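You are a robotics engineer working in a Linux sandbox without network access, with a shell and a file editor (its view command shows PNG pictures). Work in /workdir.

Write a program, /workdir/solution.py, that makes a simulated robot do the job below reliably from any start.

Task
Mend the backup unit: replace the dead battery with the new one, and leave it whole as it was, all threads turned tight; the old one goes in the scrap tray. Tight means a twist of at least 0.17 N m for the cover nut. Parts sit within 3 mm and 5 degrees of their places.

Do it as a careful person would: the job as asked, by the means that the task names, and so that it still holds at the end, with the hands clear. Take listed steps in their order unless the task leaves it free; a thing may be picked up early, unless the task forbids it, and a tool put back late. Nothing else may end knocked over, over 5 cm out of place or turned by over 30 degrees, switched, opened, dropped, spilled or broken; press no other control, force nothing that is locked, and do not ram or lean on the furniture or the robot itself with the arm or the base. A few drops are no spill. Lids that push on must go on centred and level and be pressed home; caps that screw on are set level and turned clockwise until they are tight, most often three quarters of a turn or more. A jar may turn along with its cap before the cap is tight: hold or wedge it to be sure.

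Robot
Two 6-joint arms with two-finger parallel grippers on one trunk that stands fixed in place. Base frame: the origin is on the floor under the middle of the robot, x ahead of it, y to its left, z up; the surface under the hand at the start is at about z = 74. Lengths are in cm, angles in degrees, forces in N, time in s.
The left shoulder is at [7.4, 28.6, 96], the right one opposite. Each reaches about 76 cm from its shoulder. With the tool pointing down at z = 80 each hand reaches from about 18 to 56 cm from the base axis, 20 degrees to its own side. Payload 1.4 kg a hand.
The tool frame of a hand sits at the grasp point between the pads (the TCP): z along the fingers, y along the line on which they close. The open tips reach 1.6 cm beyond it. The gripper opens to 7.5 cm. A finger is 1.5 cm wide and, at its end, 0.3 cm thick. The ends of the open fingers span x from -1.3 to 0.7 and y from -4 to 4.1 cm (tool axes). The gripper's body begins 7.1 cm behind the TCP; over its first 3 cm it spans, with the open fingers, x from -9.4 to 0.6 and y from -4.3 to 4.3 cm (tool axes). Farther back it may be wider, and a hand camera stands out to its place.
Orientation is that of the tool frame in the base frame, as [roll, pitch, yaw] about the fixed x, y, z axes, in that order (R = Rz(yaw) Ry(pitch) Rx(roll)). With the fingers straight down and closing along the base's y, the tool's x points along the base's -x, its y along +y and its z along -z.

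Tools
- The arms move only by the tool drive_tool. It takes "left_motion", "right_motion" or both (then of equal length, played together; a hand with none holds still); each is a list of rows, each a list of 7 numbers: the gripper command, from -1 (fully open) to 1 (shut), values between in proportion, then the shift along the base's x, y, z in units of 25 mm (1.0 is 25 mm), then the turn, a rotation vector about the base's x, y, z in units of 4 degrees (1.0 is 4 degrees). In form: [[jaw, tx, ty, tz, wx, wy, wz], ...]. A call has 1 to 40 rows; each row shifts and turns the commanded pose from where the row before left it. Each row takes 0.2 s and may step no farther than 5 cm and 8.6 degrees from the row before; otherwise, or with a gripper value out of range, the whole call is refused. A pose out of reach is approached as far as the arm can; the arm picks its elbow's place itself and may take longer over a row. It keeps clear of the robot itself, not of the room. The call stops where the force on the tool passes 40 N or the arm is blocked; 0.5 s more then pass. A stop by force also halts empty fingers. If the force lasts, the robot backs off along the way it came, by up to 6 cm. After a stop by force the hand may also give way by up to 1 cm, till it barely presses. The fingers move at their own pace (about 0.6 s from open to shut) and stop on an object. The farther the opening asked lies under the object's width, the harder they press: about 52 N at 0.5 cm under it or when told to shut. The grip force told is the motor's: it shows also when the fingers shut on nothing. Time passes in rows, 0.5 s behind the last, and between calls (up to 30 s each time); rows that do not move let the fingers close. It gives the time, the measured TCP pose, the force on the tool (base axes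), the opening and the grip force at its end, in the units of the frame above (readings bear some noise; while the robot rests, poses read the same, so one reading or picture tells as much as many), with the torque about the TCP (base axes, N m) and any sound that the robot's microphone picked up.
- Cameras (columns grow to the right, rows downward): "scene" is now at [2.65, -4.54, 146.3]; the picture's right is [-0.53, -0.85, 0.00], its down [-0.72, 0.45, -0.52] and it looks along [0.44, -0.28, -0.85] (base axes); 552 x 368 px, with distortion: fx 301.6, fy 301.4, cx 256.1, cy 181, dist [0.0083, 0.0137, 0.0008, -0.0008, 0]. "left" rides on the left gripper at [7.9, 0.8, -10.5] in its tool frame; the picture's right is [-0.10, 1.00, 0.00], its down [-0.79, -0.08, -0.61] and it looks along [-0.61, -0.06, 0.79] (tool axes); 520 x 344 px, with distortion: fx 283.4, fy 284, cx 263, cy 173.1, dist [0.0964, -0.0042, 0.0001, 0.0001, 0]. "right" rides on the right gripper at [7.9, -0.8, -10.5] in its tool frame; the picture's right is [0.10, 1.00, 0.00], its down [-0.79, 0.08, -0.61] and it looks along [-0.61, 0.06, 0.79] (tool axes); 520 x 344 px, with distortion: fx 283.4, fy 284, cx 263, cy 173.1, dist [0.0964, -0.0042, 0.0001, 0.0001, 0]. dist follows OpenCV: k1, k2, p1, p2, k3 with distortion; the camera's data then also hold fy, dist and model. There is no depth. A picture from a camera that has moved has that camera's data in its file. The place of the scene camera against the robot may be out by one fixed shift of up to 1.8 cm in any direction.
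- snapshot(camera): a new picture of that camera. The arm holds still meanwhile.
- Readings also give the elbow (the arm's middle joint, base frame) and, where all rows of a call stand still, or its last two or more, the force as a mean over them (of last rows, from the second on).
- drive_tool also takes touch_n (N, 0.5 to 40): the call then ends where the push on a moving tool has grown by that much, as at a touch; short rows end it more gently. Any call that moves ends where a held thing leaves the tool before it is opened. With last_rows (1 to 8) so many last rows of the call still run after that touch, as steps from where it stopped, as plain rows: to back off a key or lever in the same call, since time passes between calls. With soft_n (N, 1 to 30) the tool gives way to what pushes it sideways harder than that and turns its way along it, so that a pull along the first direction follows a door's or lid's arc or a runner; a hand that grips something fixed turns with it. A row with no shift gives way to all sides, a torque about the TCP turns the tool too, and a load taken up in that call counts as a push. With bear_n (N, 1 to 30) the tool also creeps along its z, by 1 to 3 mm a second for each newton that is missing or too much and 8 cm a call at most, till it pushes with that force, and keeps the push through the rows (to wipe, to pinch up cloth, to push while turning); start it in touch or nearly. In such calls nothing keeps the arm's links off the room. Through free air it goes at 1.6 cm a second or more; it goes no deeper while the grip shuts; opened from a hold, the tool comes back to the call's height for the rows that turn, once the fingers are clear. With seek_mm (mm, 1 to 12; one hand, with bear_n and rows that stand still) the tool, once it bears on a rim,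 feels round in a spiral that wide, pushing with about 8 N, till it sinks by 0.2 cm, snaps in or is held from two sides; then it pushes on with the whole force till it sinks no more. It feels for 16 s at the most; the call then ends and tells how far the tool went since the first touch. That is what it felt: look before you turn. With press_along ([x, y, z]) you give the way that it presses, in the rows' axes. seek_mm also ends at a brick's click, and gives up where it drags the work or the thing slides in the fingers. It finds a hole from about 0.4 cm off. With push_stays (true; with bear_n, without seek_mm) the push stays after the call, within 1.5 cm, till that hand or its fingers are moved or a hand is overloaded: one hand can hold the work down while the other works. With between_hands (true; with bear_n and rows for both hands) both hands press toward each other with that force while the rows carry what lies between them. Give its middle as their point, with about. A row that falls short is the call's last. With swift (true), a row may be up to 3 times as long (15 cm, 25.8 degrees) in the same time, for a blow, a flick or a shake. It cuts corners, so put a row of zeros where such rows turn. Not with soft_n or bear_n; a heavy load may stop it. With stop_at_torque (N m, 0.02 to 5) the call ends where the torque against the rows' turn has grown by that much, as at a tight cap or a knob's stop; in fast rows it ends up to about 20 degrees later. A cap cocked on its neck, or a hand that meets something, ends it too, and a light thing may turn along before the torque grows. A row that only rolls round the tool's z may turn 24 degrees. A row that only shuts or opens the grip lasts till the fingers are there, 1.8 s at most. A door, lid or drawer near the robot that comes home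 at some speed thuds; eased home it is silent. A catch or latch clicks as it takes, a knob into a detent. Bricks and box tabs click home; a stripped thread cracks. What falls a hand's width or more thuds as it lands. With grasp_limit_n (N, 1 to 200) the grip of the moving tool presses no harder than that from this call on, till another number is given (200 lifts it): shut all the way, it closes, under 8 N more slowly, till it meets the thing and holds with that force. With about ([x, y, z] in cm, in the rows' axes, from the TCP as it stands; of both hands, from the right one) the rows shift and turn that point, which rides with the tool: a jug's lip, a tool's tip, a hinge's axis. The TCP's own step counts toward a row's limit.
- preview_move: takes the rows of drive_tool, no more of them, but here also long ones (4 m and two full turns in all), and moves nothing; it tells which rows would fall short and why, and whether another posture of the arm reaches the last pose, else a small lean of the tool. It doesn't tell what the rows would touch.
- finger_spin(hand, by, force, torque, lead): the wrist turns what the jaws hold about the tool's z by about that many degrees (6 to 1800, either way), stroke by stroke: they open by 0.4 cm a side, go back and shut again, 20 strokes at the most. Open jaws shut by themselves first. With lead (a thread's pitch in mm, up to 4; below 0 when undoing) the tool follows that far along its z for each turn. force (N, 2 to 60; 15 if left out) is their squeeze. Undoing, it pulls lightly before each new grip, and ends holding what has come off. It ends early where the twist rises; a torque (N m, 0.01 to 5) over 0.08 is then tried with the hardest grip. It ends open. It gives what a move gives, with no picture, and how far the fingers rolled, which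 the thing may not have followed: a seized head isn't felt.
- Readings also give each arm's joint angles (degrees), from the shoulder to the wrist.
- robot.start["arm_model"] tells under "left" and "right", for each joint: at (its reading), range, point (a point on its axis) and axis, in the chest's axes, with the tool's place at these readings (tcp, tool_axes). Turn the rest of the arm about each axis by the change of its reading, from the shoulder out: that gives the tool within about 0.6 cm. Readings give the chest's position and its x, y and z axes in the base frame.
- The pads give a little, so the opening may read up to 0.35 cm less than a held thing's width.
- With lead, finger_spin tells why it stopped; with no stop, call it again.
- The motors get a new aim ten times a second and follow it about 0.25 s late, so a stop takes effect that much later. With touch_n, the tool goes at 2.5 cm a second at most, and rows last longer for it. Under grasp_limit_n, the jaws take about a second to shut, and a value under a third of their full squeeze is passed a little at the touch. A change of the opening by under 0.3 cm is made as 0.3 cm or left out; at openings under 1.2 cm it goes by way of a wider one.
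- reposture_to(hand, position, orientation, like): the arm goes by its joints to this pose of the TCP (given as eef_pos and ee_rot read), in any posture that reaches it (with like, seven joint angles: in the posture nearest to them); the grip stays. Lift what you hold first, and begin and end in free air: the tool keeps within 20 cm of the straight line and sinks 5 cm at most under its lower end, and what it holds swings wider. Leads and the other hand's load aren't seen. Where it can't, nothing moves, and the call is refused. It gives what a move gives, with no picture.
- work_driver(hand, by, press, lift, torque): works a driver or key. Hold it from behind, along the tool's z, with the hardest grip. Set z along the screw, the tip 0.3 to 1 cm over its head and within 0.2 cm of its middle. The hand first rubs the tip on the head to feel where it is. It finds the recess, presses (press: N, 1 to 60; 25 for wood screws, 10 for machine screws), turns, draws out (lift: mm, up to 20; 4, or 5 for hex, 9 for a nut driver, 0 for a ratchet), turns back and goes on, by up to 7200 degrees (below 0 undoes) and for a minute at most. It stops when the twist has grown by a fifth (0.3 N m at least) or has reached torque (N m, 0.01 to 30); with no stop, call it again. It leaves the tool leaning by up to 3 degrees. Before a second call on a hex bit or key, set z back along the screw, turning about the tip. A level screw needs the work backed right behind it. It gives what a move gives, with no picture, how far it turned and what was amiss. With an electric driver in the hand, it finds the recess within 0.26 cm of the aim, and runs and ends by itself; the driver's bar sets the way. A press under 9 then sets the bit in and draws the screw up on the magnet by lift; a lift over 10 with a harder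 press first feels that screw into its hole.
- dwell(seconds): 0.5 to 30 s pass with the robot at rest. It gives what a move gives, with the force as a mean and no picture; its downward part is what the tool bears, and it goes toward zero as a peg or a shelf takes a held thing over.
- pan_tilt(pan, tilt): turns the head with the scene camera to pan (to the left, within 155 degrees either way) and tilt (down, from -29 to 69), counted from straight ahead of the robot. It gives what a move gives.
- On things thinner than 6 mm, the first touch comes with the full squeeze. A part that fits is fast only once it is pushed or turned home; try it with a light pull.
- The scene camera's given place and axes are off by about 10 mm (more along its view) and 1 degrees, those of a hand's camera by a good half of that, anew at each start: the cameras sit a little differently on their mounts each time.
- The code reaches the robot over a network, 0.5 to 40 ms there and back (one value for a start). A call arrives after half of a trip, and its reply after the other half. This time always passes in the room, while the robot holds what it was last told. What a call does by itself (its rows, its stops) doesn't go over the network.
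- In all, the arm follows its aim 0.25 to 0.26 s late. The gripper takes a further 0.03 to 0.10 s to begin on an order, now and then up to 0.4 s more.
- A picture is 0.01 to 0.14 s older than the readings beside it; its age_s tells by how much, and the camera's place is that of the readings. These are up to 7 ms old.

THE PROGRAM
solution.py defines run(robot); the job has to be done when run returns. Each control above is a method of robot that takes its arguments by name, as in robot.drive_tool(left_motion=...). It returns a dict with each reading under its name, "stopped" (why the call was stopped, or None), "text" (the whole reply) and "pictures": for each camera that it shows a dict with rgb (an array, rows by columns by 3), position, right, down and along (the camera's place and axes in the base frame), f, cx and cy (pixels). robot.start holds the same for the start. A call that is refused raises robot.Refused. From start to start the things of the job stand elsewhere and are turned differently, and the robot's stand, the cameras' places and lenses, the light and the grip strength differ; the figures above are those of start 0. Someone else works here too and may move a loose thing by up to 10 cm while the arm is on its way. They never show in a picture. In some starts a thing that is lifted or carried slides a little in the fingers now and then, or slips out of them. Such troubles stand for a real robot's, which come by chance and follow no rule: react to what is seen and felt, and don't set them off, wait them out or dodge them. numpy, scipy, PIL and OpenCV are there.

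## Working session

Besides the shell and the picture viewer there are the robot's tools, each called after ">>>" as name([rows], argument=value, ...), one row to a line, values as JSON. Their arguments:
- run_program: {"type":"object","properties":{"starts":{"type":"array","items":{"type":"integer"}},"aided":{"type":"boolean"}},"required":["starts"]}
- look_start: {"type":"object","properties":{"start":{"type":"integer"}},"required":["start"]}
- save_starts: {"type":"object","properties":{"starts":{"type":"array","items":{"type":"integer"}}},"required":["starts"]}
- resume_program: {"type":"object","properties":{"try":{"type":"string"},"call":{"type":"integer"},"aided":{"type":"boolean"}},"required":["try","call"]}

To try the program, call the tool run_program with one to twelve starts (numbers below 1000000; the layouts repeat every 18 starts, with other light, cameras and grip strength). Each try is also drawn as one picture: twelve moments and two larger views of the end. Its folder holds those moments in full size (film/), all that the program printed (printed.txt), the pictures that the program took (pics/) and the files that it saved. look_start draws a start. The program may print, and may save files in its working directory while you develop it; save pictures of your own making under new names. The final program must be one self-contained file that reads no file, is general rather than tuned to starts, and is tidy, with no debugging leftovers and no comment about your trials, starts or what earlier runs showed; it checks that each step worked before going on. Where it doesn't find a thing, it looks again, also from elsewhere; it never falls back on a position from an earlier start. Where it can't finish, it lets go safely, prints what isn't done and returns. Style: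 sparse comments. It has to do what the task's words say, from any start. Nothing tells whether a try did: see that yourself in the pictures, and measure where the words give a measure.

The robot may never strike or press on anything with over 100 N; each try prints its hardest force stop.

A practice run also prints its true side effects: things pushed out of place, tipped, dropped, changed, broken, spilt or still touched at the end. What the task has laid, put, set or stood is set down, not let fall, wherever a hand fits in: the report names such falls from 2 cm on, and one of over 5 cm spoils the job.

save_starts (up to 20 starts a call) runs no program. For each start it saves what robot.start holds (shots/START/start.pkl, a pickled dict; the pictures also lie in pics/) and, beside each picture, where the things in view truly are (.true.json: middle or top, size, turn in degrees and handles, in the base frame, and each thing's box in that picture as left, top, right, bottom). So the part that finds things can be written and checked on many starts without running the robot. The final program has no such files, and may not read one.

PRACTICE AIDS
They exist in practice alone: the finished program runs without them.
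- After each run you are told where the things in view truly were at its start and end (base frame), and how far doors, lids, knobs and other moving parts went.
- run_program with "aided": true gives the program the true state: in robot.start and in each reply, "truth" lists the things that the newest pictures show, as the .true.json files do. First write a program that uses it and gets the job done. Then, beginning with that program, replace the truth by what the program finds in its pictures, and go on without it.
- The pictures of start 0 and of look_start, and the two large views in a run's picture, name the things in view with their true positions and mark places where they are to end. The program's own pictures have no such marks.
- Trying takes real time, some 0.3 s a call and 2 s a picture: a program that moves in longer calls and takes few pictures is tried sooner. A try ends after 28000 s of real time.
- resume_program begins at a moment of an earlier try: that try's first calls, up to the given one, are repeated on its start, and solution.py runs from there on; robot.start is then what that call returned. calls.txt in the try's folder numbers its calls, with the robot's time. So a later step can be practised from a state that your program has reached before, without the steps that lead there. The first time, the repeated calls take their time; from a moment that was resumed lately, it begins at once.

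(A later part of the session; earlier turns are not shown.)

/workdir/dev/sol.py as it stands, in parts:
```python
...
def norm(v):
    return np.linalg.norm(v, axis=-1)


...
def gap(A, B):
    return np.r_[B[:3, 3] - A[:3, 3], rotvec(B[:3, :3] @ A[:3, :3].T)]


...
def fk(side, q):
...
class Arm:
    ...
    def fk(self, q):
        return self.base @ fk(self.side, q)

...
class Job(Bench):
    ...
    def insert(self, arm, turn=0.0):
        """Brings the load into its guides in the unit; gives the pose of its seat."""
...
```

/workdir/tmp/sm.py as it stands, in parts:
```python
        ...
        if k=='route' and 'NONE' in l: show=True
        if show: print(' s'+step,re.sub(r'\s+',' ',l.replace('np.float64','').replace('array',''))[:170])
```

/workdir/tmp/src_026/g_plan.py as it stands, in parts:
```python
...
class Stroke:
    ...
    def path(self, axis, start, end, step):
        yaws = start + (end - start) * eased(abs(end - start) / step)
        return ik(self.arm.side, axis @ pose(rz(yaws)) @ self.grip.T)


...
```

```bash
cd /workdir; cat runs/049_start71/log.txt | sed 's/np.float64//g' | cut -c1-220 | tail -70; echo; cat runs/050_start68/log.txt | cut -c1-220 | tail -30
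```

```text
90 157 see new battery 0.40 fit 0.81 215 like 0.78 [ 0.48  0.11 -0.2  -0.11  0.12 -1.76] err [ 0.1   0.03 -0.2   0.24]
91 160 STOPPED stopped in row 8 (right hand): the arm was blocked (hand on something outside); the commanded pose is now the measured one
91 160 pushed [3.18 1.43] [0.64 0.76] 0.64 [ 2.73  0.87  0.84  0.24 -1.49 -0.45] [0.6 0.7 0.2]
92 160 snap 17 right
92 160 see new battery 0.40 fit 0.83 217 like 0.78 [ 0.47  0.16 -0.17 -0.19  0.11 -1.17] err [ 0.15  0.11 -0.17  0.13]
96 168 travel right 0 0 [19. 56. 61. 23. 93.  4.] miss [-0.26 -1.44  5.35 -5.41 -2.07 -0.35]
97 168 snap 18 right
97 168 see new battery 0.40 fit 0.78 278 like 0.81 [ 0.2  -0.17 -0.17 -0.32 -0.01 -0.29] err [ 0.34 -0.05 -0.17 -0.16]
97 168 pushed to [72.04 -8.27] 147.84
97 168 route new battery NONE
97 168 route new battery NONE
97 168 push right [65.99 -7.39 78.27] [62.81 -9.07 78.27] [ 28.  67.  70. -11. 107. -78.] expect [69.06 -9.12] 161.18
99 173 travel right 0 2 [ 28.  62.  71.  -6. 107. -78.] miss [ 0.16  0.82 -1.25  1.91 -0.75  0.27]
100 173 snap 19 right
100 173 see new battery 0.40 fit 0.90 214 like 0.81 [-0.15  0.08 -0.18  0.03  0.05  0.09] err [ 0.19  0.01 -0.18 -0.07]
102 177 STOPPED stopped in row 6 (right hand): the arm was blocked (hand on something outside); the commanded pose is now the measured one
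102 177 pushed 9.50 [ 0.46  0.37  0.65  0.56 -2.92  0.08] [ 1.1  0.6 -0.6]
103 180 STOPPED stopped in row 10 (right hand): the arm was blocked (hand on something outside); the commanded pose is now the measured one
103 180 pushed [3.45 0.27] [0.48 0.88] 1.83 [ 2.79  1.98  0.53  1.32 -1.62  1.67] [1.2 1.3 0.1]
104 180 snap 20 right
104 180 see new battery 0.40 fit 0.81 224 like 0.79 [ 0.37  0.21 -0.23 -0.16  0.34 -2.11] err [ 0.11  0.12 -0.23  0.57]
105 183 STOPPED stopped in row 10 (right hand): the arm was blocked (hand on something outside); the commanded pose is now the measured one
105 183 pushed [3.73 0.13] [0.44 0.9 ] 1.95 [ 1.91  1.51  0.39  1.23 -1.46  1.67] [-0.3  0.4 -0.2]
106 183 snap 21 right
106 183 see new battery 0.40 fit 0.82 232 like 0.80 [ 0.33  0.14 -0.21 -0.08  0.29 -3.23] err [ 0.2  -0.05 -0.21  0.95]
107 186 STOPPED stopped in row 10 (right hand): the arm was blocked (hand on something outside); the commanded pose is now the measured one
107 186 pushed [3.88 0.2 ] [0.45 0.89] 1.86 [ 1.06  1.05  0.5   1.56 -1.91  1.61] [ 0.7  0.7 -0.1]
108 186 snap 22 right
108 186 see new battery 0.40 fit 0.83 238 like 0.80 [ 0.04  0.17 -0.28 -0.16  0.48 -2.37] err [ 0.16  0.02 -0.28  0.84]
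109 190 STOPPED stopped in row 9 (right hand): the arm was blocked (hand on something outside); the commanded pose is now the measured one
109 190 pushed [3.82 0.17] [0.41 0.91] 1.49 [ 0.58  0.75  0.44  1.13 -1.47  1.5 ] [ 0.2 -0.8  0.1]
110 190 snap 23 right
110 190 see new battery 0.40 fit 0.86 244 like 0.81 [ 0.24  0.23 -0.29 -0.06  0.47 -3.65] err [ 0.15 -0.06 -0.29  0.36]
111 192 STOPPED stopped in row 8 (right hand): the arm was blocked (hand on something outside); the commanded pose is now the measured one
111 192 pushed [3.85 0.2 ] [0.31 0.95] 0.95 [ 0.66  0.79  0.55  1.17 -1.77  1.57] [ 0.4  0.  -0.8]
112 192 snap 24 right
112 192 see new battery 0.40 fit 0.86 241 like 0.81 [ 0.37  0.32 -0.28 -0.01  0.43 -3.45] err [ 0.17 -0.04 -0.28  0.39]
113 195 STOPPED stopped in row 8 (right hand): the arm was blocked (hand on something outside); the commanded pose is now the measured one
113 195 pushed [3.81 0.15] [0.35 0.94] 1.02 [ 0.62  0.72  0.5   0.79 -1.27  1.43] [0.2 0.  0.5]
114 195 snap 25 right
114 195 see new battery 0.40 fit 0.85 243 like 0.81 [ 0.41  0.27 -0.28 -0.02  0.36 -3.68] err [ 0.18 -0.08 -0.28  0.41]
115 198 STOPPED stopped in row 8 (right hand): the arm was blocked (hand on something outside); the commanded pose is now the measured one
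115 198 pushed [3.83 0.19] [0.37 0.93] 0.95 [ 0.66  0.71  0.59  0.92 -1.55  1.3 ] [-0.1 -0.3  0. ]
116 198 snap 26 right
116 198 see new battery 0.40 fit 0.85 243 like 0.81 [ 0.35  0.25 -0.26 -0.17  0.43 -3.2 ] err [ 0.26 -0.11 -0.26  0.6 ]
117 201 STOPPED stopped in row 8 (right hand): the arm was blocked (hand on something outside); the commanded pose is now the measured one
117 201 pushed [3.79 0.16] [0.4  0.92] 0.97 [ 0.56  0.65  0.47  0.56 -1.24  1.32] [ 0.3  0.6 -0.4]
118 201 snap 27 right
118 201 see new battery 0.40 fit 0.82 247 like 0.81 [ 0.43  0.32 -0.21  0.06  0.25 -3.35] err [ 0.28 -0.08 -0.21  0.66]
122 208 travel right 0 0 [19. 65. 35. 49. 92.  4.] miss [-0.67 -2.49  8.82 -5.73 -2.31 -0.59]
123 208 snap 28 right
123 208 see new battery 0.40 fit 0.87 285 like 0.83 [ 0.12  0.07 -0.16 -0.18 -0.18 -0.  ] err [ 0.38 -0.   -0.16 -0.34]
123 208 pushed to [69.59 -8.92] 160.66
123 208 route new battery r x3.0 yaw180 lean55 ->(48,-10,-90) c17.8 ; l x0.0 yaw-0 lean40 ->(50,19,-72) c17.8
125 215 travel right 1 1 [ 27.  73.  39.  24. 126.  31.] miss [-0.24 -3.78 10.25 -7.82 -2.07 -1.29]
126 215 snap 29 right
126 215 see new battery 0.40 fit 0.65 88 like 0.81 [-0.33 -0.16 -0.04 -0.21  0.09  0.25] err [ 0.07 -0.16 -0.04 -0.09]
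131 221 reach new battery [ 0.02 -0.05 -0.3   0.    0.17  0.22]
133 225 lift new battery [ 0.43  0.03  1.1   0.62 -1.15 -0.8 ] [-0.2  0.4 -9.2]
134 225 snap 30 right
134 225 gauge new battery fit 0.88 57 in tool [ 0.24  0.    0.16 -0.05 -1.28 -0.1 ] width 4.29 [44.91 39.03 38.88]
135 230 travel right 2 3 [  8.  43.  90.  35.  37. -76.] miss [ 0.24  0.77 -2.15  4.19  1.68 -0.64]
136 230 snap 31 right
136 230 gauge new battery fit 0.84 55 in tool [ 0.01  0.   -0.01 -0.05 -0.15 -0.03] width 4.29 [39.46 35.14 36.25]
138 235 put new battery 0.20 [ 0.03 -0.07  0.17 -0.24  1.53  0.07] [-0.7 -1.1  2.6]
142 238 snap 32 right
142 238 see new battery 0.40 fit 0.87 169 like 0.77 [ 0.16 -0.01 -0.15 -0.13 -0.22  0.16] err [-0.05  0.01 -0.15  0.23]
142 238 route new battery l x0.0 yaw-0 lean40 ->(50,19,-72) c3.2
142 238 route dead battery l x0.0 yaw-0 lean20 ->(52,2,0) c11.8 ; r x0.0 yaw-0 lean30 ->(53,-26,2) c11.8
142 238 route cover l x0.0 yaw-0 lean40 ->(64,42,0) c4.9

99 154 snap 18 right
99 154 see new battery 0.40 fit 0.81 295 like 0.76 [-0.03 -0.08 -0.39  0.11  0.25 -0.14] err [ 0.15  0.42 -0.39  0.48]
100 155 pushed [ 4.   -1.23] [ 0.48 -0.88] 0.75 [ 0.69 -0.18 -0.42  0.4   0.51  0.4 ] [6.1 1.5 5.1]
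101 155 snap 19 right
101 155 see new battery 0.40 fit 0.79 261 like 0.75 [-0.08 -0.16 -0.47 -0.05  0.42 -0.35] err [ 0.05  0.37 -0.47  1.07]
102 157 pushed [ 4.09 -1.34] [ 0.33 -0.94] 0.56 [ 0.32 -0.21 -0.35  0.69  0.18  0.48] [5.7 1.5 4.8]
103 157 snap 20 right
103 157 see new battery 0.40 fit 0.82 236 like 0.77 [ 0.1  -0.09 -0.41 -0.05  0.65  0.12] err [ 0.06  0.38 -0.41  0.4 ]
107 166 travel right 2 1 [22. 62. 41. 47. 86. -7.] miss [-0.07 -0.08 -0.06 -0.1   0.3   0.22]
108 166 snap 21 right
108 166 see new battery 0.40 fit 0.85 411 like 0.83 [ 0.41  0.02 -0.24 -0.17  0.1   0.19] err [ 0.45  0.41 -0.24  0.59]
108 166 pushed to [68.54 -3.5 ] -125.41
108 166 route new battery r x1.5 yaw180 lean55 ->(56,0,165) c17.1 ; l x0.0 yaw180 lean30 ->(53,19,-111) c17.1
110 171 travel right 0 1 [ 17.  70.  45.  17.  60. -24.] miss [ 0.15  0.3  -0.47 -0.17  0.23  0.21]
111 171 snap 22 right
111 171 see new battery 0.40 fit 0.66 123 like 0.86 [-0.07  0.02  0.03 -0.09 -0.13  0.04] err [0.36 0.42 0.03 0.63]
112 173 reach new battery [-0.    0.03  0.05 -0.03 -0.26  0.19]
114 177 lift new battery [ 0.19  0.19  0.92  0.18 -1.03 -0.11] [ 0.3  1.3 -8.6]
115 177 snap 23 right
115 177 gauge new battery fit 0.92 50 in tool [-0.01 -0.01 -0.11 -0.02  0.27 -0.11] width 4.30 [45.66 40.49 40.01]
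116 181 travel right 2 1 [ 43.  52.  77.  13. 134.  42.] miss [-0.19 -0.92  1.   -0.16 -0.81 -0.4 ]
117 181 snap 24 right
117 181 gauge new battery fit 0.92 51 in tool [ 0.01  0.01 -0.07  0.05 -0.3  -0.11] width 4.30 [44.52 37.7  40.13]
119 185 put new battery 0.20 [ 0.01 -0.02  0.45 -0.39 -0.83 -0.27] [-4.6 -4.5  2.1]
123 189 snap 25 right
123 189 see new battery 0.40 fit 0.59 124 like 0.84 [ 0.05  0.04 -0.    0.05 -0.01  0.07] err [ 0.42 -0.02 -0.   -0.21]
123 189 see new battery 1.50 fit 0.59 123 like 0.84 [ 0.06  0.04 -0.    0.13 -0.02  0.14] err [ 0.44 -0.02 -0.   -0.14]
123 189 route new battery l x0.0 yaw180 lean30 ->(53,19,-111) c3.4
123 189 route dead battery l x0.0 yaw180 lean20 ->(56,38,165) c19.8 ; l x3.0 yaw180 lean55 ->(61,-16,152) c19.8
123 189 route cover l x0.0 yaw90 lean40 ->(62,53,-30) c8.8
```

```bash
cd /workdir; diff tmp/src_040/i_job.py src/i_job.py; grep -h -E "push|STOPPED" runs/03[4-6]_start*/log.txt | cut -c1-200 | tail -80
```

```text
9,10d8
<     drag_force = 8
< 
259a258,283
>     def drag(self, arm, seen, start, end):
>         """Drags the new battery by a pad pressed on its top, in stretches too short for the pad to slip off."""
>         battery, pad = self.new, [0, DRAG_OPENING / 2 * np.sign(start[2, 1]), 1.6]
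>         push = 8 + 6 * (unit(gap(start, end)[:3]) @ seen[:3, 0]) ** 2  # across, a harder push might tip it over
>         arm.settle(raised(start, 0.7), 0.3)
>         arm.line(start, step=0.3, push=push)
>         log('pushed', push, gap(start, arm.T), arm.reading('contact_force'))  #DEV
>         for _ in range(8):
>             rest = gap(arm.T, end)[:3] * [1, 1, 0]
>             at, way = apply(inv(seen) @ arm.T, pad)[:2], (unit(rest) @ seen[:3, :3])[:2]
>             stretch = min(norm(rest), *(([4.85, 2.15] - at * np.sign(way)) / np.abs(way).clip(0.01) - 0.3))
>             if stretch < 0.45:
>                 break
>             arm.line(pose(p=(stretch - norm(rest)) * unit(rest)) @ end, step=0.3, push=push)
>             log('pushed', at, way, stretch, gap(end, arm.T), arm.reading('contact_force'))  #DEV
>             battery.T = battery.T @ dragged(at, 0.7 * stretch * np.r_[way, 0])
>             try:
>                 seen = self.see(battery, arm.look())
>             except Elsewhere:
>                 break
>         arm.relax()
>         if arm.T[2, 3] < start[2, 3] - 0.9:  # a fingertip that leans on the mat catches in it
>             tip = pose(p=apply(arm.T, np.multiply(pad, [1, -1, 1])))
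>             arm.line(tip @ pose(rot(20 * unit(np.cross(UP, arm.T[:3, 2])))) @ inv(tip) @ arm.T, step=1, free=False)
>         arm.line(raised(arm.T, HOVER + 1), step=1)
> 
261d284
<         """Drags the new battery a little nearer with one pad pressed on its top."""
269,277c292
<             start, end = seen @ inv(planned_for) @ [start, end]
<             arm.settle(raised(start, 0.7), 0.3)
<             arm.line(start, step=0.3, push=self.drag_force)
<             log('pushed', gap(start, arm.T), arm.reading('contact_force'))  #DEV
<             arm.line(end, step=0.3, push=self.drag_force)
<             log('pushed', gap(end, arm.T), arm.reading('contact_force'))  #DEV
<             arm.relax()
<             arm.line(raised(arm.T, HOVER + 1), step=1)
<             battery.T = after
---
>             self.drag(arm, seen, *seen @ inv(planned_for) @ [start, end])
281,282d295
<         if norm(gap(planned_for, battery.T)[:2]) < norm(gap(planned_for, after)[:2]) / 3:
<             self.drag_force = min(self.drag_force + 3, 17)
392c405
<             with contextlib.suppress(Trouble):
---
>             with contextlib.suppress(Trouble, Stuck):
395c408
<             with contextlib.suppress(Trouble):
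---
>             with contextlib.suppress(Trouble, Stuck):
422c435
<         except Trouble as trouble:
---
>         except (Trouble, Stuck) as trouble:
63 120 pushed [ 0.19 -0.29 -0.27  0.34 -0.03  0.26] [10.1  4.   2.1]
68 128 pushed to [69.83 -2.71] -119.68
177 316 STOPPED stopped in row 1 (left hand): the force on the tool changed by as much as was asked; the commanded pose now lies on the row's line, as far along as the tool got
44 80 push right [59.74 -3.85 78.27] [55.87  1.99 78.27] [ 37.  60.  84. -14. 117. -69.] expect [60.31 -1.05] -72.65
49 90 pushed [-0.09  0.01 -0.16 -0.13  0.42 -0.39] [-5.6 -3.8 11.3]
50 96 pushed [ 0.79 -1.88 -0.23 -1.13 -0.6  -3.16] [-0.5 -6.1  8.2]
55 103 pushed to [61.8  -3.15] -70.00
464 852 STOPPED stopped in row 19 (left hand): the torque grew by the amount asked; the commanded pose is now the measured one
542 1019 STOPPED stopped in row 20 (left hand): the torque grew by the amount asked; the commanded pose is now the measured one
46 89 push right [66.06 -6.97 78.27] [59.23 -5.45 78.27] [ 31.  73.  58.  -1. 117. -69.] expect [65.37 -6.59] 151.28
51 99 pushed [-0.1  -0.07  0.08 -0.29 -0.31 -0.43] [-11.3  -5.9  11.9]
52 105 pushed [-0.34 -0.92 -1.43 -0.11  1.78 -0.59] [8.3 1.8 0.1]
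57 113 pushed to [72.06 -8.21] 148.55
57 113 push right [65.97 -6.95 78.27] [59.11 -5.56 78.27] [ 31.  72.  60.  -2. 116. -70.] expect [65.28 -6.59] 152.37
62 122 pushed [ 0.05  0.13  0.25  0.08 -0.02 -0.42] [-3.6 -1.9  9.7]
63 128 pushed [-0.14 -0.9  -1.4   0.15  1.5  -0.52] [7.4 0.9 1.7]
68 136 pushed to [71.9  -8.25] 148.68
68 136 push right [65.81 -7.   78.27] [58.95 -5.63 78.27] [ 31.  71.  61.  -3. 115. -70.] expect [65.11 -6.64] 152.50
73 146 pushed [-0.18 -0.09  0.08 -0.82 -0.2  -0.85] [-10.2  -5.5  11.6]
74 152 pushed [-0.06 -0.99 -1.48  0.1   1.5  -0.62] [ 4.9 -1.1  3.3]
79 159 pushed to [71.97 -8.19] 148.45
79 159 push right [65.89 -6.92 78.27] [59.03 -5.52 78.27] [ 31.  72.  60.  -2. 116. -70.] expect [65.19 -6.56] 152.27
84 168 pushed [-0.05 -0.08  0.14 -0.34 -0.33 -0.54] [-8.1 -3.8 12.2]
85 174 pushed [-0.05 -0.83 -1.4  -0.01  1.35 -0.41] [11.   3.7 -1.4]
90 182 pushed to [71.25 -8.15] 149.59
90 182 push right [65.14 -7.   78.27] [59.1  -3.45 78.27] [ 31.  69.  65.  -5. 115. -71.] expect [65.06 -4.99] 143.20
95 191 pushed [ 0.16  0.15 -0.    0.26 -0.46 -0.06] [-2.7 -0.4  7.9]
96 196 pushed [ 0.62 -1.18 -0.31 -0.16 -0.51 -1.36] [6.8 1.2 2.7]
101 205 pushed to [66.11 -6.72] 148.78
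521 966 STOPPED stopped in row 20 (left hand): the torque grew by the amount asked; the commanded pose is now the measured one
610 1150 STOPPED stopped in row 13 (left hand): the torque grew by the amount asked; the commanded pose is now the measured one
620 1164 STOPPED stopped in row 3 (left hand): the torque grew by the amount asked; the commanded pose is now the measured one
561 956 STOPPED stopped in row 4 (right hand): the torque grew by the amount asked; the commanded pose is now the measured one
571 970 STOPPED stopped in row 4 (right hand): the torque grew by the amount asked; the commanded pose is now the measured one
581 984 STOPPED stopped in row 5 (right hand): the torque grew by the amount asked; the commanded pose is now the measured one
591 997 STOPPED stopped in row 3 (right hand): the torque grew by the amount asked; the commanded pose is now the measured one
601 1011 STOPPED stopped in row 5 (right hand): the torque grew by the amount asked; the commanded pose is now the measured one
611 1023 STOPPED stopped in row 3 (right hand): the torque grew by the amount asked; the commanded pose is now the measured one
621 1035 STOPPED stopped in row 3 (right hand): the torque grew by the amount asked; the commanded pose is now the measured one
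631 1048 STOPPED stopped in row 4 (right hand): the torque grew by the amount asked; the commanded pose is now the measured one
641 1062 STOPPED stopped in row 4 (right hand): the torque grew by the amount asked; the commanded pose is now the measured one
651 1074 STOPPED stopped in row 3 (right hand): the torque grew by the amount asked; the commanded pose is now the measured one
661 1087 STOPPED stopped in row 3 (right hand): the torque grew by the amount asked; the commanded pose is now the measured one
671 1100 STOPPED stopped in row 4 (right hand): the torque grew by the amount asked; the commanded pose is now the measured one
681 1112 STOPPED stopped in row 4 (right hand): the torque grew by the amount asked; the commanded pose is now the measured one
691 1125 STOPPED stopped in row 3 (right hand): the torque grew by the amount asked; the commanded pose is now the measured one
701 1138 STOPPED stopped in row 4 (right hand): the torque grew by the amount asked; the commanded pose is now the measured one
711 1150 STOPPED stopped in row 4 (right hand): the torque grew by the amount asked; the commanded pose is now the measured one
721 1162 STOPPED stopped in row 3 (right hand): the torque grew by the amount asked; the commanded pose is now the measured one
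731 1175 STOPPED stopped in row 3 (right hand): the torque grew by the amount asked; the commanded pose is now the measured one
741 1188 STOPPED stopped in row 4 (right hand): the torque grew by the amount asked; the commanded pose is now the measured one
751 1200 STOPPED stopped in row 3 (right hand): the torque grew by the amount asked; the commanded pose is now the measured one
761 1213 STOPPED stopped in row 3 (right hand): the torque grew by the amount asked; the commanded pose is now the measured one
771 1226 STOPPED stopped in row 4 (right hand): the torque grew by the amount asked; the commanded pose is now the measured one
781 1237 STOPPED stopped in row 3 (right hand): the torque grew by the amount asked; the commanded pose is now the measured one
791 1250 STOPPED stopped in row 3 (right hand): the torque grew by the amount asked; the commanded pose is now the measured one
801 1262 STOPPED stopped in row 4 (right hand): the torque grew by the amount asked; the commanded pose is now the measured one
811 1274 STOPPED stopped in row 3 (right hand): the torque grew by the amount asked; the commanded pose is now the measured one
825 1290 STOPPED stopped in row 4 (right hand): the torque grew by the amount asked; the commanded pose is now the measured one
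835 1304 STOPPED stopped in row 5 (right hand): the torque grew by the amount asked; the commanded pose is now the measured one
845 1318 STOPPED stopped in row 6 (right hand): the torque grew by the amount asked; the commanded pose is now the measured one
855 1330 STOPPED stopped in row 2 (right hand): the torque grew by the amount asked; the commanded pose is now the measured one
933 1498 STOPPED stopped in row 17 (right hand): the torque grew by the amount asked; the commanded pose is now the measured one
943 1512 STOPPED stopped in row 3 (right hand): the torque grew by the amount asked; the commanded pose is now the measured one
953 1526 STOPPED stopped in row 3 (right hand): the torque grew by the amount asked; the commanded pose is now the measured one
963 1541 STOPPED stopped in row 3 (right hand): the torque grew by the amount asked; the commanded pose is now the measured one
973 1556 STOPPED stopped in row 3 (right hand): the torque grew by the amount asked; the commanded pose is now the measured one
454 824 STOPPED stopped in row 17 (left hand): the torque grew by the amount asked; the commanded pose is now the measured one
464 838 STOPPED stopped in row 3 (left hand): the torque grew by the amount asked; the commanded pose is now the measured one
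474 853 STOPPED stopped in row 3 (left hand): the torque grew by the amount asked; the commanded pose is now the measured one
484 868 STOPPED stopped in row 3 (left hand): the torque grew by the amount asked; the commanded pose is now the measured one
567 1043 STOPPED stopped in row 16 (left hand): the torque grew by the amount asked; the commanded pose is now the measured one
577 1058 STOPPED stopped in row 6 (left hand): the torque grew by the amount asked; the commanded pose is now the measured one
587 1074 STOPPED stopped in row 9 (left hand): the held thing left the tool; the commanded pose is now the measured one
597 1088 STOPPED stopped in row 3 (left hand): the torque grew by the amount asked; the commanded pose is now the measured one
607 1101 STOPPED stopped in row 3 (left hand): the torque grew by the amount asked; the commanded pose is now the measured one
617 1115 STOPPED stopped in row 3 (left hand): the torque grew by the amount asked; the commanded pose is now the measured one
531 930 STOPPED stopped in row 3 (left hand): the torque grew by the amount asked; the commanded pose is now the measured one
609 1102 STOPPED stopped in row 15 (left hand): the torque grew by the amount asked; the commanded pose is now the measured one
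619 1116 STOPPED stopped in row 3 (left hand): the torque grew by the amount asked; the commanded pose is now the measured one
```

```bash
cd /workdir; sed -n 1,80p src/a_geometry.py | grep -n "DEV" ; ls dev; cat dev/devtools.py 2>/dev/null | head -120; ls runs/049_start71 | head -50
```

```text
11:import sys; sys.path.insert(0, '/workdir/dev'); from hooks import *  #DEV
__pycache__
arm.py
ba.py
base.py
ex.py
fing.py
hooks.py
lay.py
models.py
sol.py
trk.py
x_cam.py
calls.txt
ck_01.pkl
film
film.png
log.txt
marks000.pkl
marks001.pkl
marks002.pkl
marks003.pkl
marks004.pkl
marks005.pkl
marks006.pkl
marks007.pkl
marks008.pkl
marks009.pkl
marks010.pkl
marks011.pkl
marks012.pkl
marks013.pkl
marks014.pkl
marks015.pkl
marks016.pkl
marks017.pkl
marks018.pkl
marks019.pkl
marks020.pkl
marks021.pkl
marks022.pkl
marks023.pkl
marks024.pkl
marks025.pkl
marks026.pkl
marks027.pkl
marks028.pkl
marks029.pkl
marks030.pkl
marks031.pkl
marks032.pkl
moves3.pkl
pics
printed.txt
snap000.pkl
snap001.pkl
snap002.pkl
snap003.pkl
snap004.pkl
snap005.pkl
snap006.pkl
snap007.pkl
snap008.pkl
```

```bash
cd /workdir; cat dev/hooks.py; cat > tmp/bl.py <<'E'
import sys,pickle,glob,numpy as np
sys.path.insert(0,'/workdir/dev')
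from sol import *
def load(f):
    out=[]
    with open(f,'rb') as h:
        while True:
            try: out.append(pickle.load(h))
            except EOFError: break
    return out
for d in sorted(glob.glob('/workdir/runs/*/moves3.pkl')):
    M=load(d)
    if M and isinstance(M[0],list): M=M[-1]
    for m in M:
        if m['mode'] and m['mode']['push']>=7.5:
            s=1 if m['arm']=='left' else -1
            g=gap(fk(s,m['raw']),m['aim'])
            if m['weight']==0: print(d.split('/')[-2],m['call'],'push %.1f'%m['mode']['push'],'rows',m['rows'],'off',g.round(1),'n %.1f'%norm(g[:3]),'BLOCK' if m['stopped'] and 'blocked' in m['stopped'] else (m['stopped'] or '')[:30], m['F'])
E
python tmp/bl.py | tail -120
```

```text
import pickle, os, time, glob, numpy as np, cv2
np.set_printoptions(precision=2, suppress=True, linewidth=200)
DEV=dict(n=0, calls=0, clock=0, truth=[], f=None, t0=time.process_time())
def log(*a):
    if DEV['f'] is None: DEV['f']=open('log.txt','a')
    print('%d %.0f'%(DEV['calls'],DEV['clock']), *[('%.2f'%x if isinstance(x,(float,np.floating)) else x) for x in a], file=DEV['f'], flush=True)
def keep(name, obj):
    with open(name+'.pkl','ab') as f: pickle.dump(obj,f)
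def note_call(r):
    DEV['calls']+=1; DEV['clock']=r.get('clock',DEV['clock']); DEV['truth']=r.get('truth',DEV['truth'])
def keep_view(v, cam, r, **k):
    v.n=DEV['n']; v.cam=cam
    pickle.dump(dict(cam=cam,pic=v.picture,camera=v.camera,hidden=np.packbits(v.hidden),truth=DEV['truth'],r={a:b for a,b in r.items() if a not in('pictures','truth','text','arm_model')},**k),open('snap%03d.pkl'%DEV['n'],'wb'))
    log('snap',DEV['n'],cam); DEV['n']+=1
def keep_marks(v):
    if hasattr(v,'n') and hasattr(v,'marks'): pickle.dump(v.marks,open('marks%03d.pkl'%v.n,'wb'))
NAMES={'backup unit':'backup unit case','left nut':'cover nut','right nut':'cover nut','cover':'backup unit cover'}
def error(name,T,shape):
    best=None
    for t in DEV['truth'] or []:
        if t['name']==NAMES.get(name,name):
            P=shape.blocks().reshape(-1,3); c=(P.min(0)+P.max(0))/2
            if name=='backup unit': c[2]=4.95
            if 'top' in t: c[2]=.4
            d=np.r_[T[:3,:3]@c+T[:3,3]-t.get('centre',t.get('top')),(np.degrees(np.arctan2(T[1,0],T[0,0]))-t['yaw']+180)%360-180]
            if best is None or np.abs(d[:3]).sum()<np.abs(best[:3]).sum(): best=d
    return best
def show_route(route):
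    return ' ; '.join('%s x%.1f yaw%.0f lean%.0f ->(%.0f,%.0f,%.0f) c%.1f'%(l.arm.name[0],l.grip.T[0,3],np.degrees(np.arctan2(-l.grip.T[0,1],l.grip.T[1,1])),l.grip.lean,*l.target[:2,3],np.degrees(np.arctan2(l.target[1,0],l.target[0,0])),l.cost) for l in route) or 'NONE'
def state(job):
    s={k:v for k,v in job.__dict__.items() if isinstance(v,(np.ndarray,float,int))}
    s['_arms']=[{k:v for k,v in a.__dict__.items() if k not in('link','load','hold')} for a in job.arms]
    s['_things']=[{k:getattr(t,k) for k in('T','inside','claims','astray')} for t in job.things]
    return s
def checkpoint(job,i,name):
    log('=== STEP',i,name,'cpu %.0f'%(time.process_time()-DEV['t0']))
    r=job.link.readings
    pickle.dump((i,r['clock'],r['left_eef_pos'],r['right_eef_pos'],state(job),DEV['calls']),open('ck_%02d.pkl'%i,'wb'))
def load_state(job,s):
    s=dict(s)
    for a,d in zip(job.arms,s.pop('_arms')): a.__dict__.update(d)
    for t,d in zip(job.things,s.pop('_things')): t.__dict__.update(d)
    job.__dict__.update(s)
def restore(job,g):
    r=job.link.readings
    if r['clock']<1: return 0
    for f in sorted(glob.glob('/workdir/runs/*/ck_*.pkl'),reverse=True):
        i,c,l,rr,s,n=pickle.load(open(f,'rb'))
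        if abs(c-r['clock'])<.15 and np.abs(np.r_[l,rr]-np.r_[r['left_eef_pos'],r['right_eef_pos']]).max()<.1:
            load_state(job,s); DEV['calls']=n; log('restored',f); return i
    raise RuntimeError('no checkpoint')
def keep_track(view,job,kind,thing,T,spread,others,frame,match):
    keep_marks(view)
    names={id(t.shape):t.name for t in job.things}
    keep('tracks',dict(n=view.n,kind=kind,thing=thing.name,inside=[t.name for t in job.things if t.inside],T=T,spread=spread,others=[(names[id(s)],U) for s,U in others],frame=frame,out=match.T,fit=match.fit))
031_start32 66 push 9.0 rows 5 off [-3.5 -1.5 -6.8 -4.3 11.3  0.8] n 7.8  [0.8 1.3 5.4]
031_start32 68 push 9.0 rows 23 off [-1.6 -0.3 -2.  -1.4  3.9  0.7] n 2.6  [7.2 2.9 0.9]
034_start34 49 push 8.0 rows 6 off [-3.2 -1.1 -6.2 -3.1  9.9  1.8] n 7.0  [-2.1 -1.5  9.6]
034_start34 50 push 8.0 rows 26 off [-3.8  0.3 -6.  -3.1 10.5  4.4] n 7.1  [-0.6 -6.5  8.4]
034_start39 51 push 8.0 rows 6 off [-3.5 -0.8 -7.  -2.5 11.1  1.5] n 7.8  [-1.6 -2.2  8.2]
034_start39 52 push 8.0 rows 14 off [-3.1  0.4 -4.5 -1.   8.6  2.2] n 5.5  [6.8 0.8 3.7]
034_start39 62 push 8.0 rows 6 off [-2.7 -0.4 -5.9 -0.5  8.8  1.5] n 6.5  [-6.5 -2.8  9.2]
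034_start39 63 push 8.0 rows 17 off [-2.8 -0.5 -4.  -1.3  7.9  0.8] n 4.9  [6.2 2.8 2.7]
034_start50 51 push 8.0 rows 6 off [-3.7 -1.9 -8.3 -3.7 11.9  0.9] n 9.3  [-5.2 -1.3 11. ]
034_start50 52 push 8.0 rows 23 off [-3.8 -1.5 -5.8 -4.1 11.1 -0.2] n 7.1  [6.9 2.8 3.5]
034_start50 62 push 8.0 rows 6 off [-3.9 -2.2 -7.9 -5.  11.9  0.1] n 9.1  [-2.4 -0.3 10.2]
034_start50 63 push 8.0 rows 16 off [-3.8 -1.1 -5.2 -3.7 10.   0.4] n 6.5  [7.4 2.5 3.3]
035_start53 51 push 8.0 rows 7 off [-4.4 -1.5 -7.7 -3.4 13.1  1.2] n 9.1  [-2.6 -1.9  8.8]
035_start53 52 push 8.0 rows 26 off [-4.  -0.3 -5.3 -3.1 10.6  2.5] n 6.6  [7.4 0.2 4.4]
035_start57 52 push 8.0 rows 6 off [-3.1 -0.6 -6.5 -1.3 10.   1.3] n 7.2  [-4.9 -1.3  8.5]
035_start57 53 push 8.0 rows 14 off [-3.   0.4 -4.5 -1.2  8.9  2.2] n 5.4  [6.8 1.4 3.7]
035_start57 63 push 8.0 rows 6 off [-2.6 -0.3 -6.  -0.2  9.   2.3] n 6.6  [-1.3  0.4  8.9]
035_start57 64 push 8.0 rows 17 off [-3.  -0.5 -4.1 -1.1  8.3  0.9] n 5.2  [7.4 3.1 3.3]
035_start57 77 push 8.0 rows 5 off [-2.3 -0.3 -5.4 -0.3  8.5  1.8] n 5.9  [-4.8 -2.1  8.8]
035_start57 78 push 8.0 rows 14 off [-2.7  0.4 -3.7 -0.1  7.6  2.4] n 4.6  [9.  5.  1.1]
036_start61 54 push 8.0 rows 5 off [-3.8  0.9 -7.2  4.2 10.5  1. ] n 8.1  [-8.9  2.2 10.5]
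036_start61 55 push 8.0 rows 20 off [-2.9  1.1 -3.3  2.4  7.7  0.2] n 4.5  [ 7.9 -3.1 -0.4]
036_start61 65 push 8.0 rows 6 off [-3.8  0.7 -7.6  4.1 10.4  0.5] n 8.5  [-6.   1.4 11. ]
036_start61 66 push 8.0 rows 19 off [-3.6  1.6 -4.9  3.4  9.8  1. ] n 6.2  [ 7.5 -3.1  3. ]
036_start67 53 push 8.0 rows 6 off [-3.1 -1.4 -6.8 -3.4 10.1  1. ] n 7.6  [-4.9 -5.   9.9]
036_start67 54 push 8.0 rows 19 off [-2.1 -0.9 -3.5 -2.1  6.4  0.7] n 4.2  [2.7 3.1 5. ]
036_start68 51 push 8.0 rows 6 off [-3.8 -1.4 -8.1 -3.6 11.9  0.5] n 9.0  [-7.4 -3.8 11.1]
036_start68 52 push 8.0 rows 22 off [-3.7 -1.3 -5.8 -3.6 10.5  0.3] n 7.0  [6.9 3.3 3.7]
036_start68 62 push 8.0 rows 5 off [-3.8 -2.3 -7.8 -4.6 11.4  0.3] n 9.0  [-4.  -0.7 11.4]
036_start68 63 push 8.0 rows 17 off [-3.5 -1.  -5.  -3.4  9.8  0.6] n 6.2  [10.1  4.   2.1]
036_start70 49 push 8.0 rows 6 off [-3.3 -1.5 -6.3 -3.6  9.8  1.1] n 7.2  [-5.6 -3.8 11.3]
036_start70 50 push 8.0 rows 26 off [-3.9  0.1 -6.  -3.5 10.6  4.1] n 7.2  [-0.5 -6.1  8.2]
036_start71 51 push 8.0 rows 6 off [-3.8 -1.2 -7.4 -2.7 11.5  1.1] n 8.4  [-11.3  -5.9  11.9]
036_start71 52 push 8.0 rows 27 off [-2.8 -0.2 -3.1 -2.2  7.2  1.6] n 4.2  [8.3 1.8 0.1]
036_start71 62 push 8.0 rows 6 off [-3.6 -1.9 -7.4 -2.8 11.3  0.5] n 8.5  [-3.6 -1.9  9.7]
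036_start71 63 push 8.0 rows 28 off [-2.9 -0.3 -3.2 -2.5  7.7  1.5] n 4.3  [7.4 0.9 1.7]
036_start71 73 push 8.0 rows 5 off [-3.6 -1.1 -7.2 -2.2 11.6  1.6] n 8.1  [-10.2  -5.5  11.6]
036_start71 74 push 8.0 rows 27 off [-3.  -0.1 -3.  -2.6  7.7  1.8] n 4.2  [ 4.9 -1.1  3.3]
036_start71 84 push 8.0 rows 5 off [-4.2 -1.3 -7.9 -2.4 12.8  1.9] n 9.0  [-8.1 -3.8 12.2]
036_start71 85 push 8.0 rows 27 off [-3.  -0.3 -3.  -2.5  7.8  1.6] n 4.3  [11.   3.7 -1.4]
036_start71 95 push 8.0 rows 5 off [-3.8 -1.9 -6.8 -3.2 11.8  0.3] n 8.1  [-2.7 -0.4  7.9]
036_start71 96 push 8.0 rows 26 off [-3.7 -0.1 -4.1 -2.4  9.6  2.3] n 5.5  [6.8 1.2 2.7]
041_start104 51 push 8.0 rows 6 off [-3.9 -1.3 -8.  -3.6 11.5  0.9] n 9.0  [-5.7 -3.3 10.1]
041_start104 52 push 8.0 rows 19 off [-3.9 -0.7 -5.8 -3.6 10.9  1.2] n 7.0  [7.2 2.3 2.8]
041_start104 62 push 8.0 rows 6 off [-3.7 -1.  -7.4 -3.1 11.1  2. ] n 8.3  [-4.8 -2.9 10.6]
041_start104 63 push 8.0 rows 18 off [-3.7 -0.9 -5.2 -3.4  9.7  0.8] n 6.4  [7.5 2.4 3.7]
047_start71 51 push 8.0 rows 6 off [-4.  -1.7 -7.8 -3.  11.9 -0.3] n 8.9  [-6.7 -2.   9.2]
047_start71 52 push 8.0 rows 16 off [-0.8  0.2 -0.7  0.2  1.1  0.2] n 1.0  [3.6 1.3 1.3]
047_start71 62 push 11.0 rows 7 off [ -6.2  -2.6 -10.9  -3.8  18.2  -0.3] n 12.8 BLOCK [-0.8  0.3  0. ]
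047_start71 63 push 11.0 rows 19 off [-2.5 -0.6 -3.1 -1.6  5.7 -0.1] n 4.0  [-5.4 -2.8  8. ]
047_start71 81 push 11.0 rows 6 off [ -6.7  -2.3 -10.7  -5.6  18.3   1. ] n 12.9 BLOCK [-0.2  0.2 -0.3]
047_start71 82 push 11.0 rows 22 off [-3.1 -0.9 -3.2 -1.7  6.7 -0.6] n 4.6  [5.6 0.3 4.8]
048_start68 53 push 8.0 rows 6 off [-3.9 -1.  -8.3 -3.  11.8  0.8] n 9.2  [-0.6 -0.3  8.9]
048_start68 54 push 8.0 rows 21 off [-1.5  0.5 -1.1 -0.5  3.2  0.9] n 1.9  [12.6  6.8 -3.2]
048_start68 67 push 11.0 rows 8 off [ -6.7  -2.4 -12.3  -5.9  20.4   0.5] n 14.2 BLOCK [ 1.4  1.2 -0.5]
048_start68 68 push 11.0 rows 23 off [-3.8 -0.7 -3.8 -2.7  8.3  0.5] n 5.4  [9.  2.9 2.2]
048_start68 81 push 14.0 rows 6 off [ -7.6  -3.4 -13.4  -6.5  21.9  -0.4] n 15.7 BLOCK [-10.3  -5.7   1.1]
048_start68 82 push 14.0 rows 23 off [-6.5 -1.5 -6.7 -3.9 13.   0.6] n 9.5 stopped in row 17 (right hand) [ 6.8  3.5 -1.7]
048_start68 93 push 17.0 rows 8 off [-10.4  -4.5 -17.4  -8.5  28.6  -0.2] n 20.8 BLOCK [-9.7 -5.3  2.9]
048_start68 94 push 17.0 rows 26 off [-6.8 -2.6 -8.  -4.1 15.8 -0.2] n 10.8  [-7.6 -1.6 18.1]
048_start68 116 push 17.0 rows 8 off [ -9.5  -3.2 -14.4  -8.5  27.    0.7] n 17.5 BLOCK [-2.5 -1.2  0.5]
048_start68 117 push 17.0 rows 17 off [-8.  -2.5 -8.2 -6.2 18.5  0.5] n 11.7 BLOCK [-0.4 -0.5  0.5]
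048_start68 135 push 17.0 rows 7 off [-10.4  -3.4 -14.8  -9.   29.2  -0. ] n 18.4 BLOCK [-6.4 -4.9  2.1]
048_start68 136 push 17.0 rows 20 off [-7.3 -3.1 -8.6 -4.7 17.  -0.5] n 11.7 stopped in row 20 (right hand) [-0.9  0.   0.4]
048_start68 153 push 17.0 rows 8 off [ -9.7  -4.  -14.5  -8.2  27.4   0.5] n 17.9 BLOCK [-3.2 -1.3  1. ]
048_start68 154 push 17.0 rows 17 off [-8.5 -2.7 -8.5 -6.1 19.3 -0.3] n 12.3 BLOCK [ 0.1 -0.3 -0.5]
049_start71 51 push 9.5 rows 7 off [-5.6 -1.4 -9.9 -3.9 17.   2.4] n 11.5 BLOCK [0.9 0.8 0.1]
049_start71 52 push 9.5 rows 9 off [-5.7 -2.3 -8.2 -4.6 16.4  0.3] n 10.2 BLOCK [ 0.9  1.5 -0.9]
049_start71 54 push 9.5 rows 9 off [-6.3 -2.2 -8.5 -5.6 17.4 -0.2] n 10.8 BLOCK [ 1.7  0.3 -0.6]
049_start71 56 push 9.5 rows 9 off [-6.1 -2.  -8.4 -4.8 16.6 -0.1] n 10.5 BLOCK [1.3 0.6 0.1]
049_start71 58 push 9.5 rows 8 off [-6.2 -2.2 -9.4 -4.9 17.3  0.4] n 11.4 BLOCK [ 0.4 -0.3 -0.3]
049_start71 60 push 9.5 rows 8 off [-6.2 -2.4 -9.6 -4.1 18.   0.6] n 11.7 BLOCK [ 2.   1.2 -1.2]
049_start71 62 push 9.5 rows 8 off [ -6.9  -2.7 -10.7  -4.9  19.2   0.9] n 13.0 BLOCK [ 0.5 -0.4 -0.1]
049_start71 64 push 9.5 rows 8 off [-5.9 -2.1 -8.7 -3.6 17.5  1. ] n 10.7 BLOCK [ 1.   1.4 -0.7]
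049_start71 66 push 9.5 rows 8 off [-5.7 -2.1 -8.5 -3.4 16.8  0.7] n 10.5 BLOCK [0.5 0.8 0. ]
049_start71 78 push 9.5 rows 6 off [-5.7 -2.4 -9.6 -4.9 16.4  0.7] n 11.4 BLOCK [ 1.6  0.9 -0.8]
049_start71 79 push 9.5 rows 10 off [-5.7 -2.3 -8.1 -4.5 16.1 -0.6] n 10.1 BLOCK [ 0.  -0.6  1.1]
049_start71 81 push 9.5 rows 8 off [-6.3 -2.2 -8.3 -5.6 16.6 -0.4] n 10.6 BLOCK [0.7 0.6 1. ]
049_start71 83 push 9.5 rows 9 off [-6.2 -2.2 -8.4 -5.6 17.  -0.1] n 10.7 BLOCK [ 0.6  0.5 -0.2]
049_start71 85 push 9.5 rows 9 off [-6.1 -2.1 -8.3 -4.9 16.8 -0.3] n 10.6 BLOCK [ 0.9  0.4 -1.1]
049_start71 87 push 9.5 rows 8 off [-6.5 -2.3 -9.6 -5.6 17.9  0.2] n 11.9 BLOCK [ 0.8  0.7 -0.3]
049_start71 89 push 9.5 rows 9 off [-6.  -1.6 -8.5 -3.8 16.7  1.3] n 10.5 BLOCK [0.8 0.3 0.1]
049_start71 91 push 9.5 rows 8 off [-5.8 -1.7 -8.4 -3.6 16.4  1.3] n 10.4 BLOCK [0.6 0.7 0.2]
049_start71 102 push 9.5 rows 6 off [-6.  -2.8 -9.9 -6.  17.2 -0.1] n 11.9 BLOCK [ 1.1  0.6 -0.6]
049_start71 103 push 9.5 rows 10 off [-5.9 -2.8 -8.1 -5.2 16.5 -1.1] n 10.4 BLOCK [1.2 1.3 0.1]
049_start71 105 push 9.5 rows 10 off [-5.6 -2.4 -7.5 -5.3 14.9 -1.3] n 9.6 BLOCK [-0.3  0.4 -0.2]
049_start71 107 push 9.5 rows 10 off [-5.5 -2.4 -7.5 -5.6 15.4 -1.2] n 9.6 BLOCK [ 0.7  0.7 -0.1]
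049_start71 109 push 9.5 rows 9 off [-5.8 -2.8 -7.6 -5.5 15.9 -1.4] n 9.9 BLOCK [ 0.2 -0.8  0.1]
049_start71 111 push 9.5 rows 8 off [-5.8 -2.8 -7.7 -5.6 16.2 -1.4] n 10.1 BLOCK [ 0.4  0.  -0.8]
049_start71 113 push 9.5 rows 8 off [-5.8 -2.7 -7.6 -5.1 15.6 -1.4] n 9.9 BLOCK [0.2 0.  0.5]
049_start71 115 push 9.5 rows 8 off [-5.8 -2.8 -7.8 -5.4 16.  -1.2] n 10.1 BLOCK [-0.1 -0.3  0. ]
049_start71 117 push 9.5 rows 8 off [-5.7 -2.7 -7.6 -4.9 15.6 -1.3] n 9.9 BLOCK [ 0.3  0.6 -0.4]
050_start68 51 push 8.2 rows 5 off [-4.  -1.5 -8.1 -3.8 12.2  0.3] n 9.2  [-8.6 -4.6 10.1]
050_start68 52 push 8.2 rows 8 off [-4.  -1.1 -6.2 -3.4 11.3  0.2] n 7.5  [7.4 3.2 3.7]
050_start68 54 push 8.2 rows 7 off [-3.9 -1.  -6.1 -3.7 11.4  0.2] n 7.3  [7.8 2.7 2.8]
050_start68 56 push 8.2 rows 6 off [-4.  -0.9 -6.  -3.7 11.   0.2] n 7.3  [7.1 1.4 3.2]
050_start68 58 push 8.2 rows 6 off [-4.  -0.8 -5.9 -3.8 11.1  0.4] n 7.2  [7.5 2.3 3.7]
050_start68 60 push 8.2 rows 6 off [-4.1 -0.7 -6.  -3.8 11.3  0.9] n 7.3  [5.9 0.2 3.9]
050_start68 62 push 8.2 rows 6 off [-3.8 -0.5 -5.5 -3.5 10.8  1. ] n 6.7  [ 2.  -1.3  3.5]
050_start68 64 push 8.2 rows 5 off [-4.  -0.6 -5.9 -3.6 10.7  1.2] n 7.2  [9.1 2.3 3.2]
050_start68 66 push 8.2 rows 5 off [-3.9 -0.6 -5.8 -4.2 10.8  1.6] n 7.1  [4.6 0.2 4.1]
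050_start68 77 push 9.5 rows 6 off [-4.2 -1.5 -8.3 -3.8 12.7  1.1] n 9.4  [-8.3 -3.8 10.8]
050_start68 78 push 9.5 rows 9 off [-4.2 -1.6 -6.4 -4.  11.9  0.9] n 7.8  [7.4 3.7 3.5]
050_start68 80 push 9.5 rows 8 off [-4.2 -1.5 -6.3 -3.9 11.6  0.3] n 7.7  [7.  2.7 4.4]
050_start68 82 push 9.5 rows 6 off [-4.3 -1.6 -6.1 -4.  11.4  0.1] n 7.6  [7.8 3.2 3.3]
050_start68 84 push 9.5 rows 5 off [-4.4 -1.6 -6.  -4.2 11.8  0.2] n 7.6  [7.1 1.5 3.7]
050_start68 95 push 9.5 rows 6 off [-4.4 -1.5 -8.  -3.7 12.7  1.2] n 9.3  [-6.5 -3.9 11.9]
050_start68 96 push 9.5 rows 9 off [-4.3 -1.2 -6.4 -4.  12.3  1.3] n 7.8  [6.7 3.1 4.3]
050_start68 98 push 9.5 rows 6 off [-4.3 -1.4 -6.1 -4.4 12.1  0.1] n 7.6  [6.4 2.1 3.9]
050_start68 100 push 9.5 rows 5 off [-4.5 -1.6 -6.2 -4.7 12.5  0.3] n 7.8  [6.1 1.5 5.1]
050_start68 102 push 9.5 rows 5 off [-4.4 -1.4 -5.9 -4.4 11.8  0.3] n 7.5  [5.7 1.5 4.8]
```

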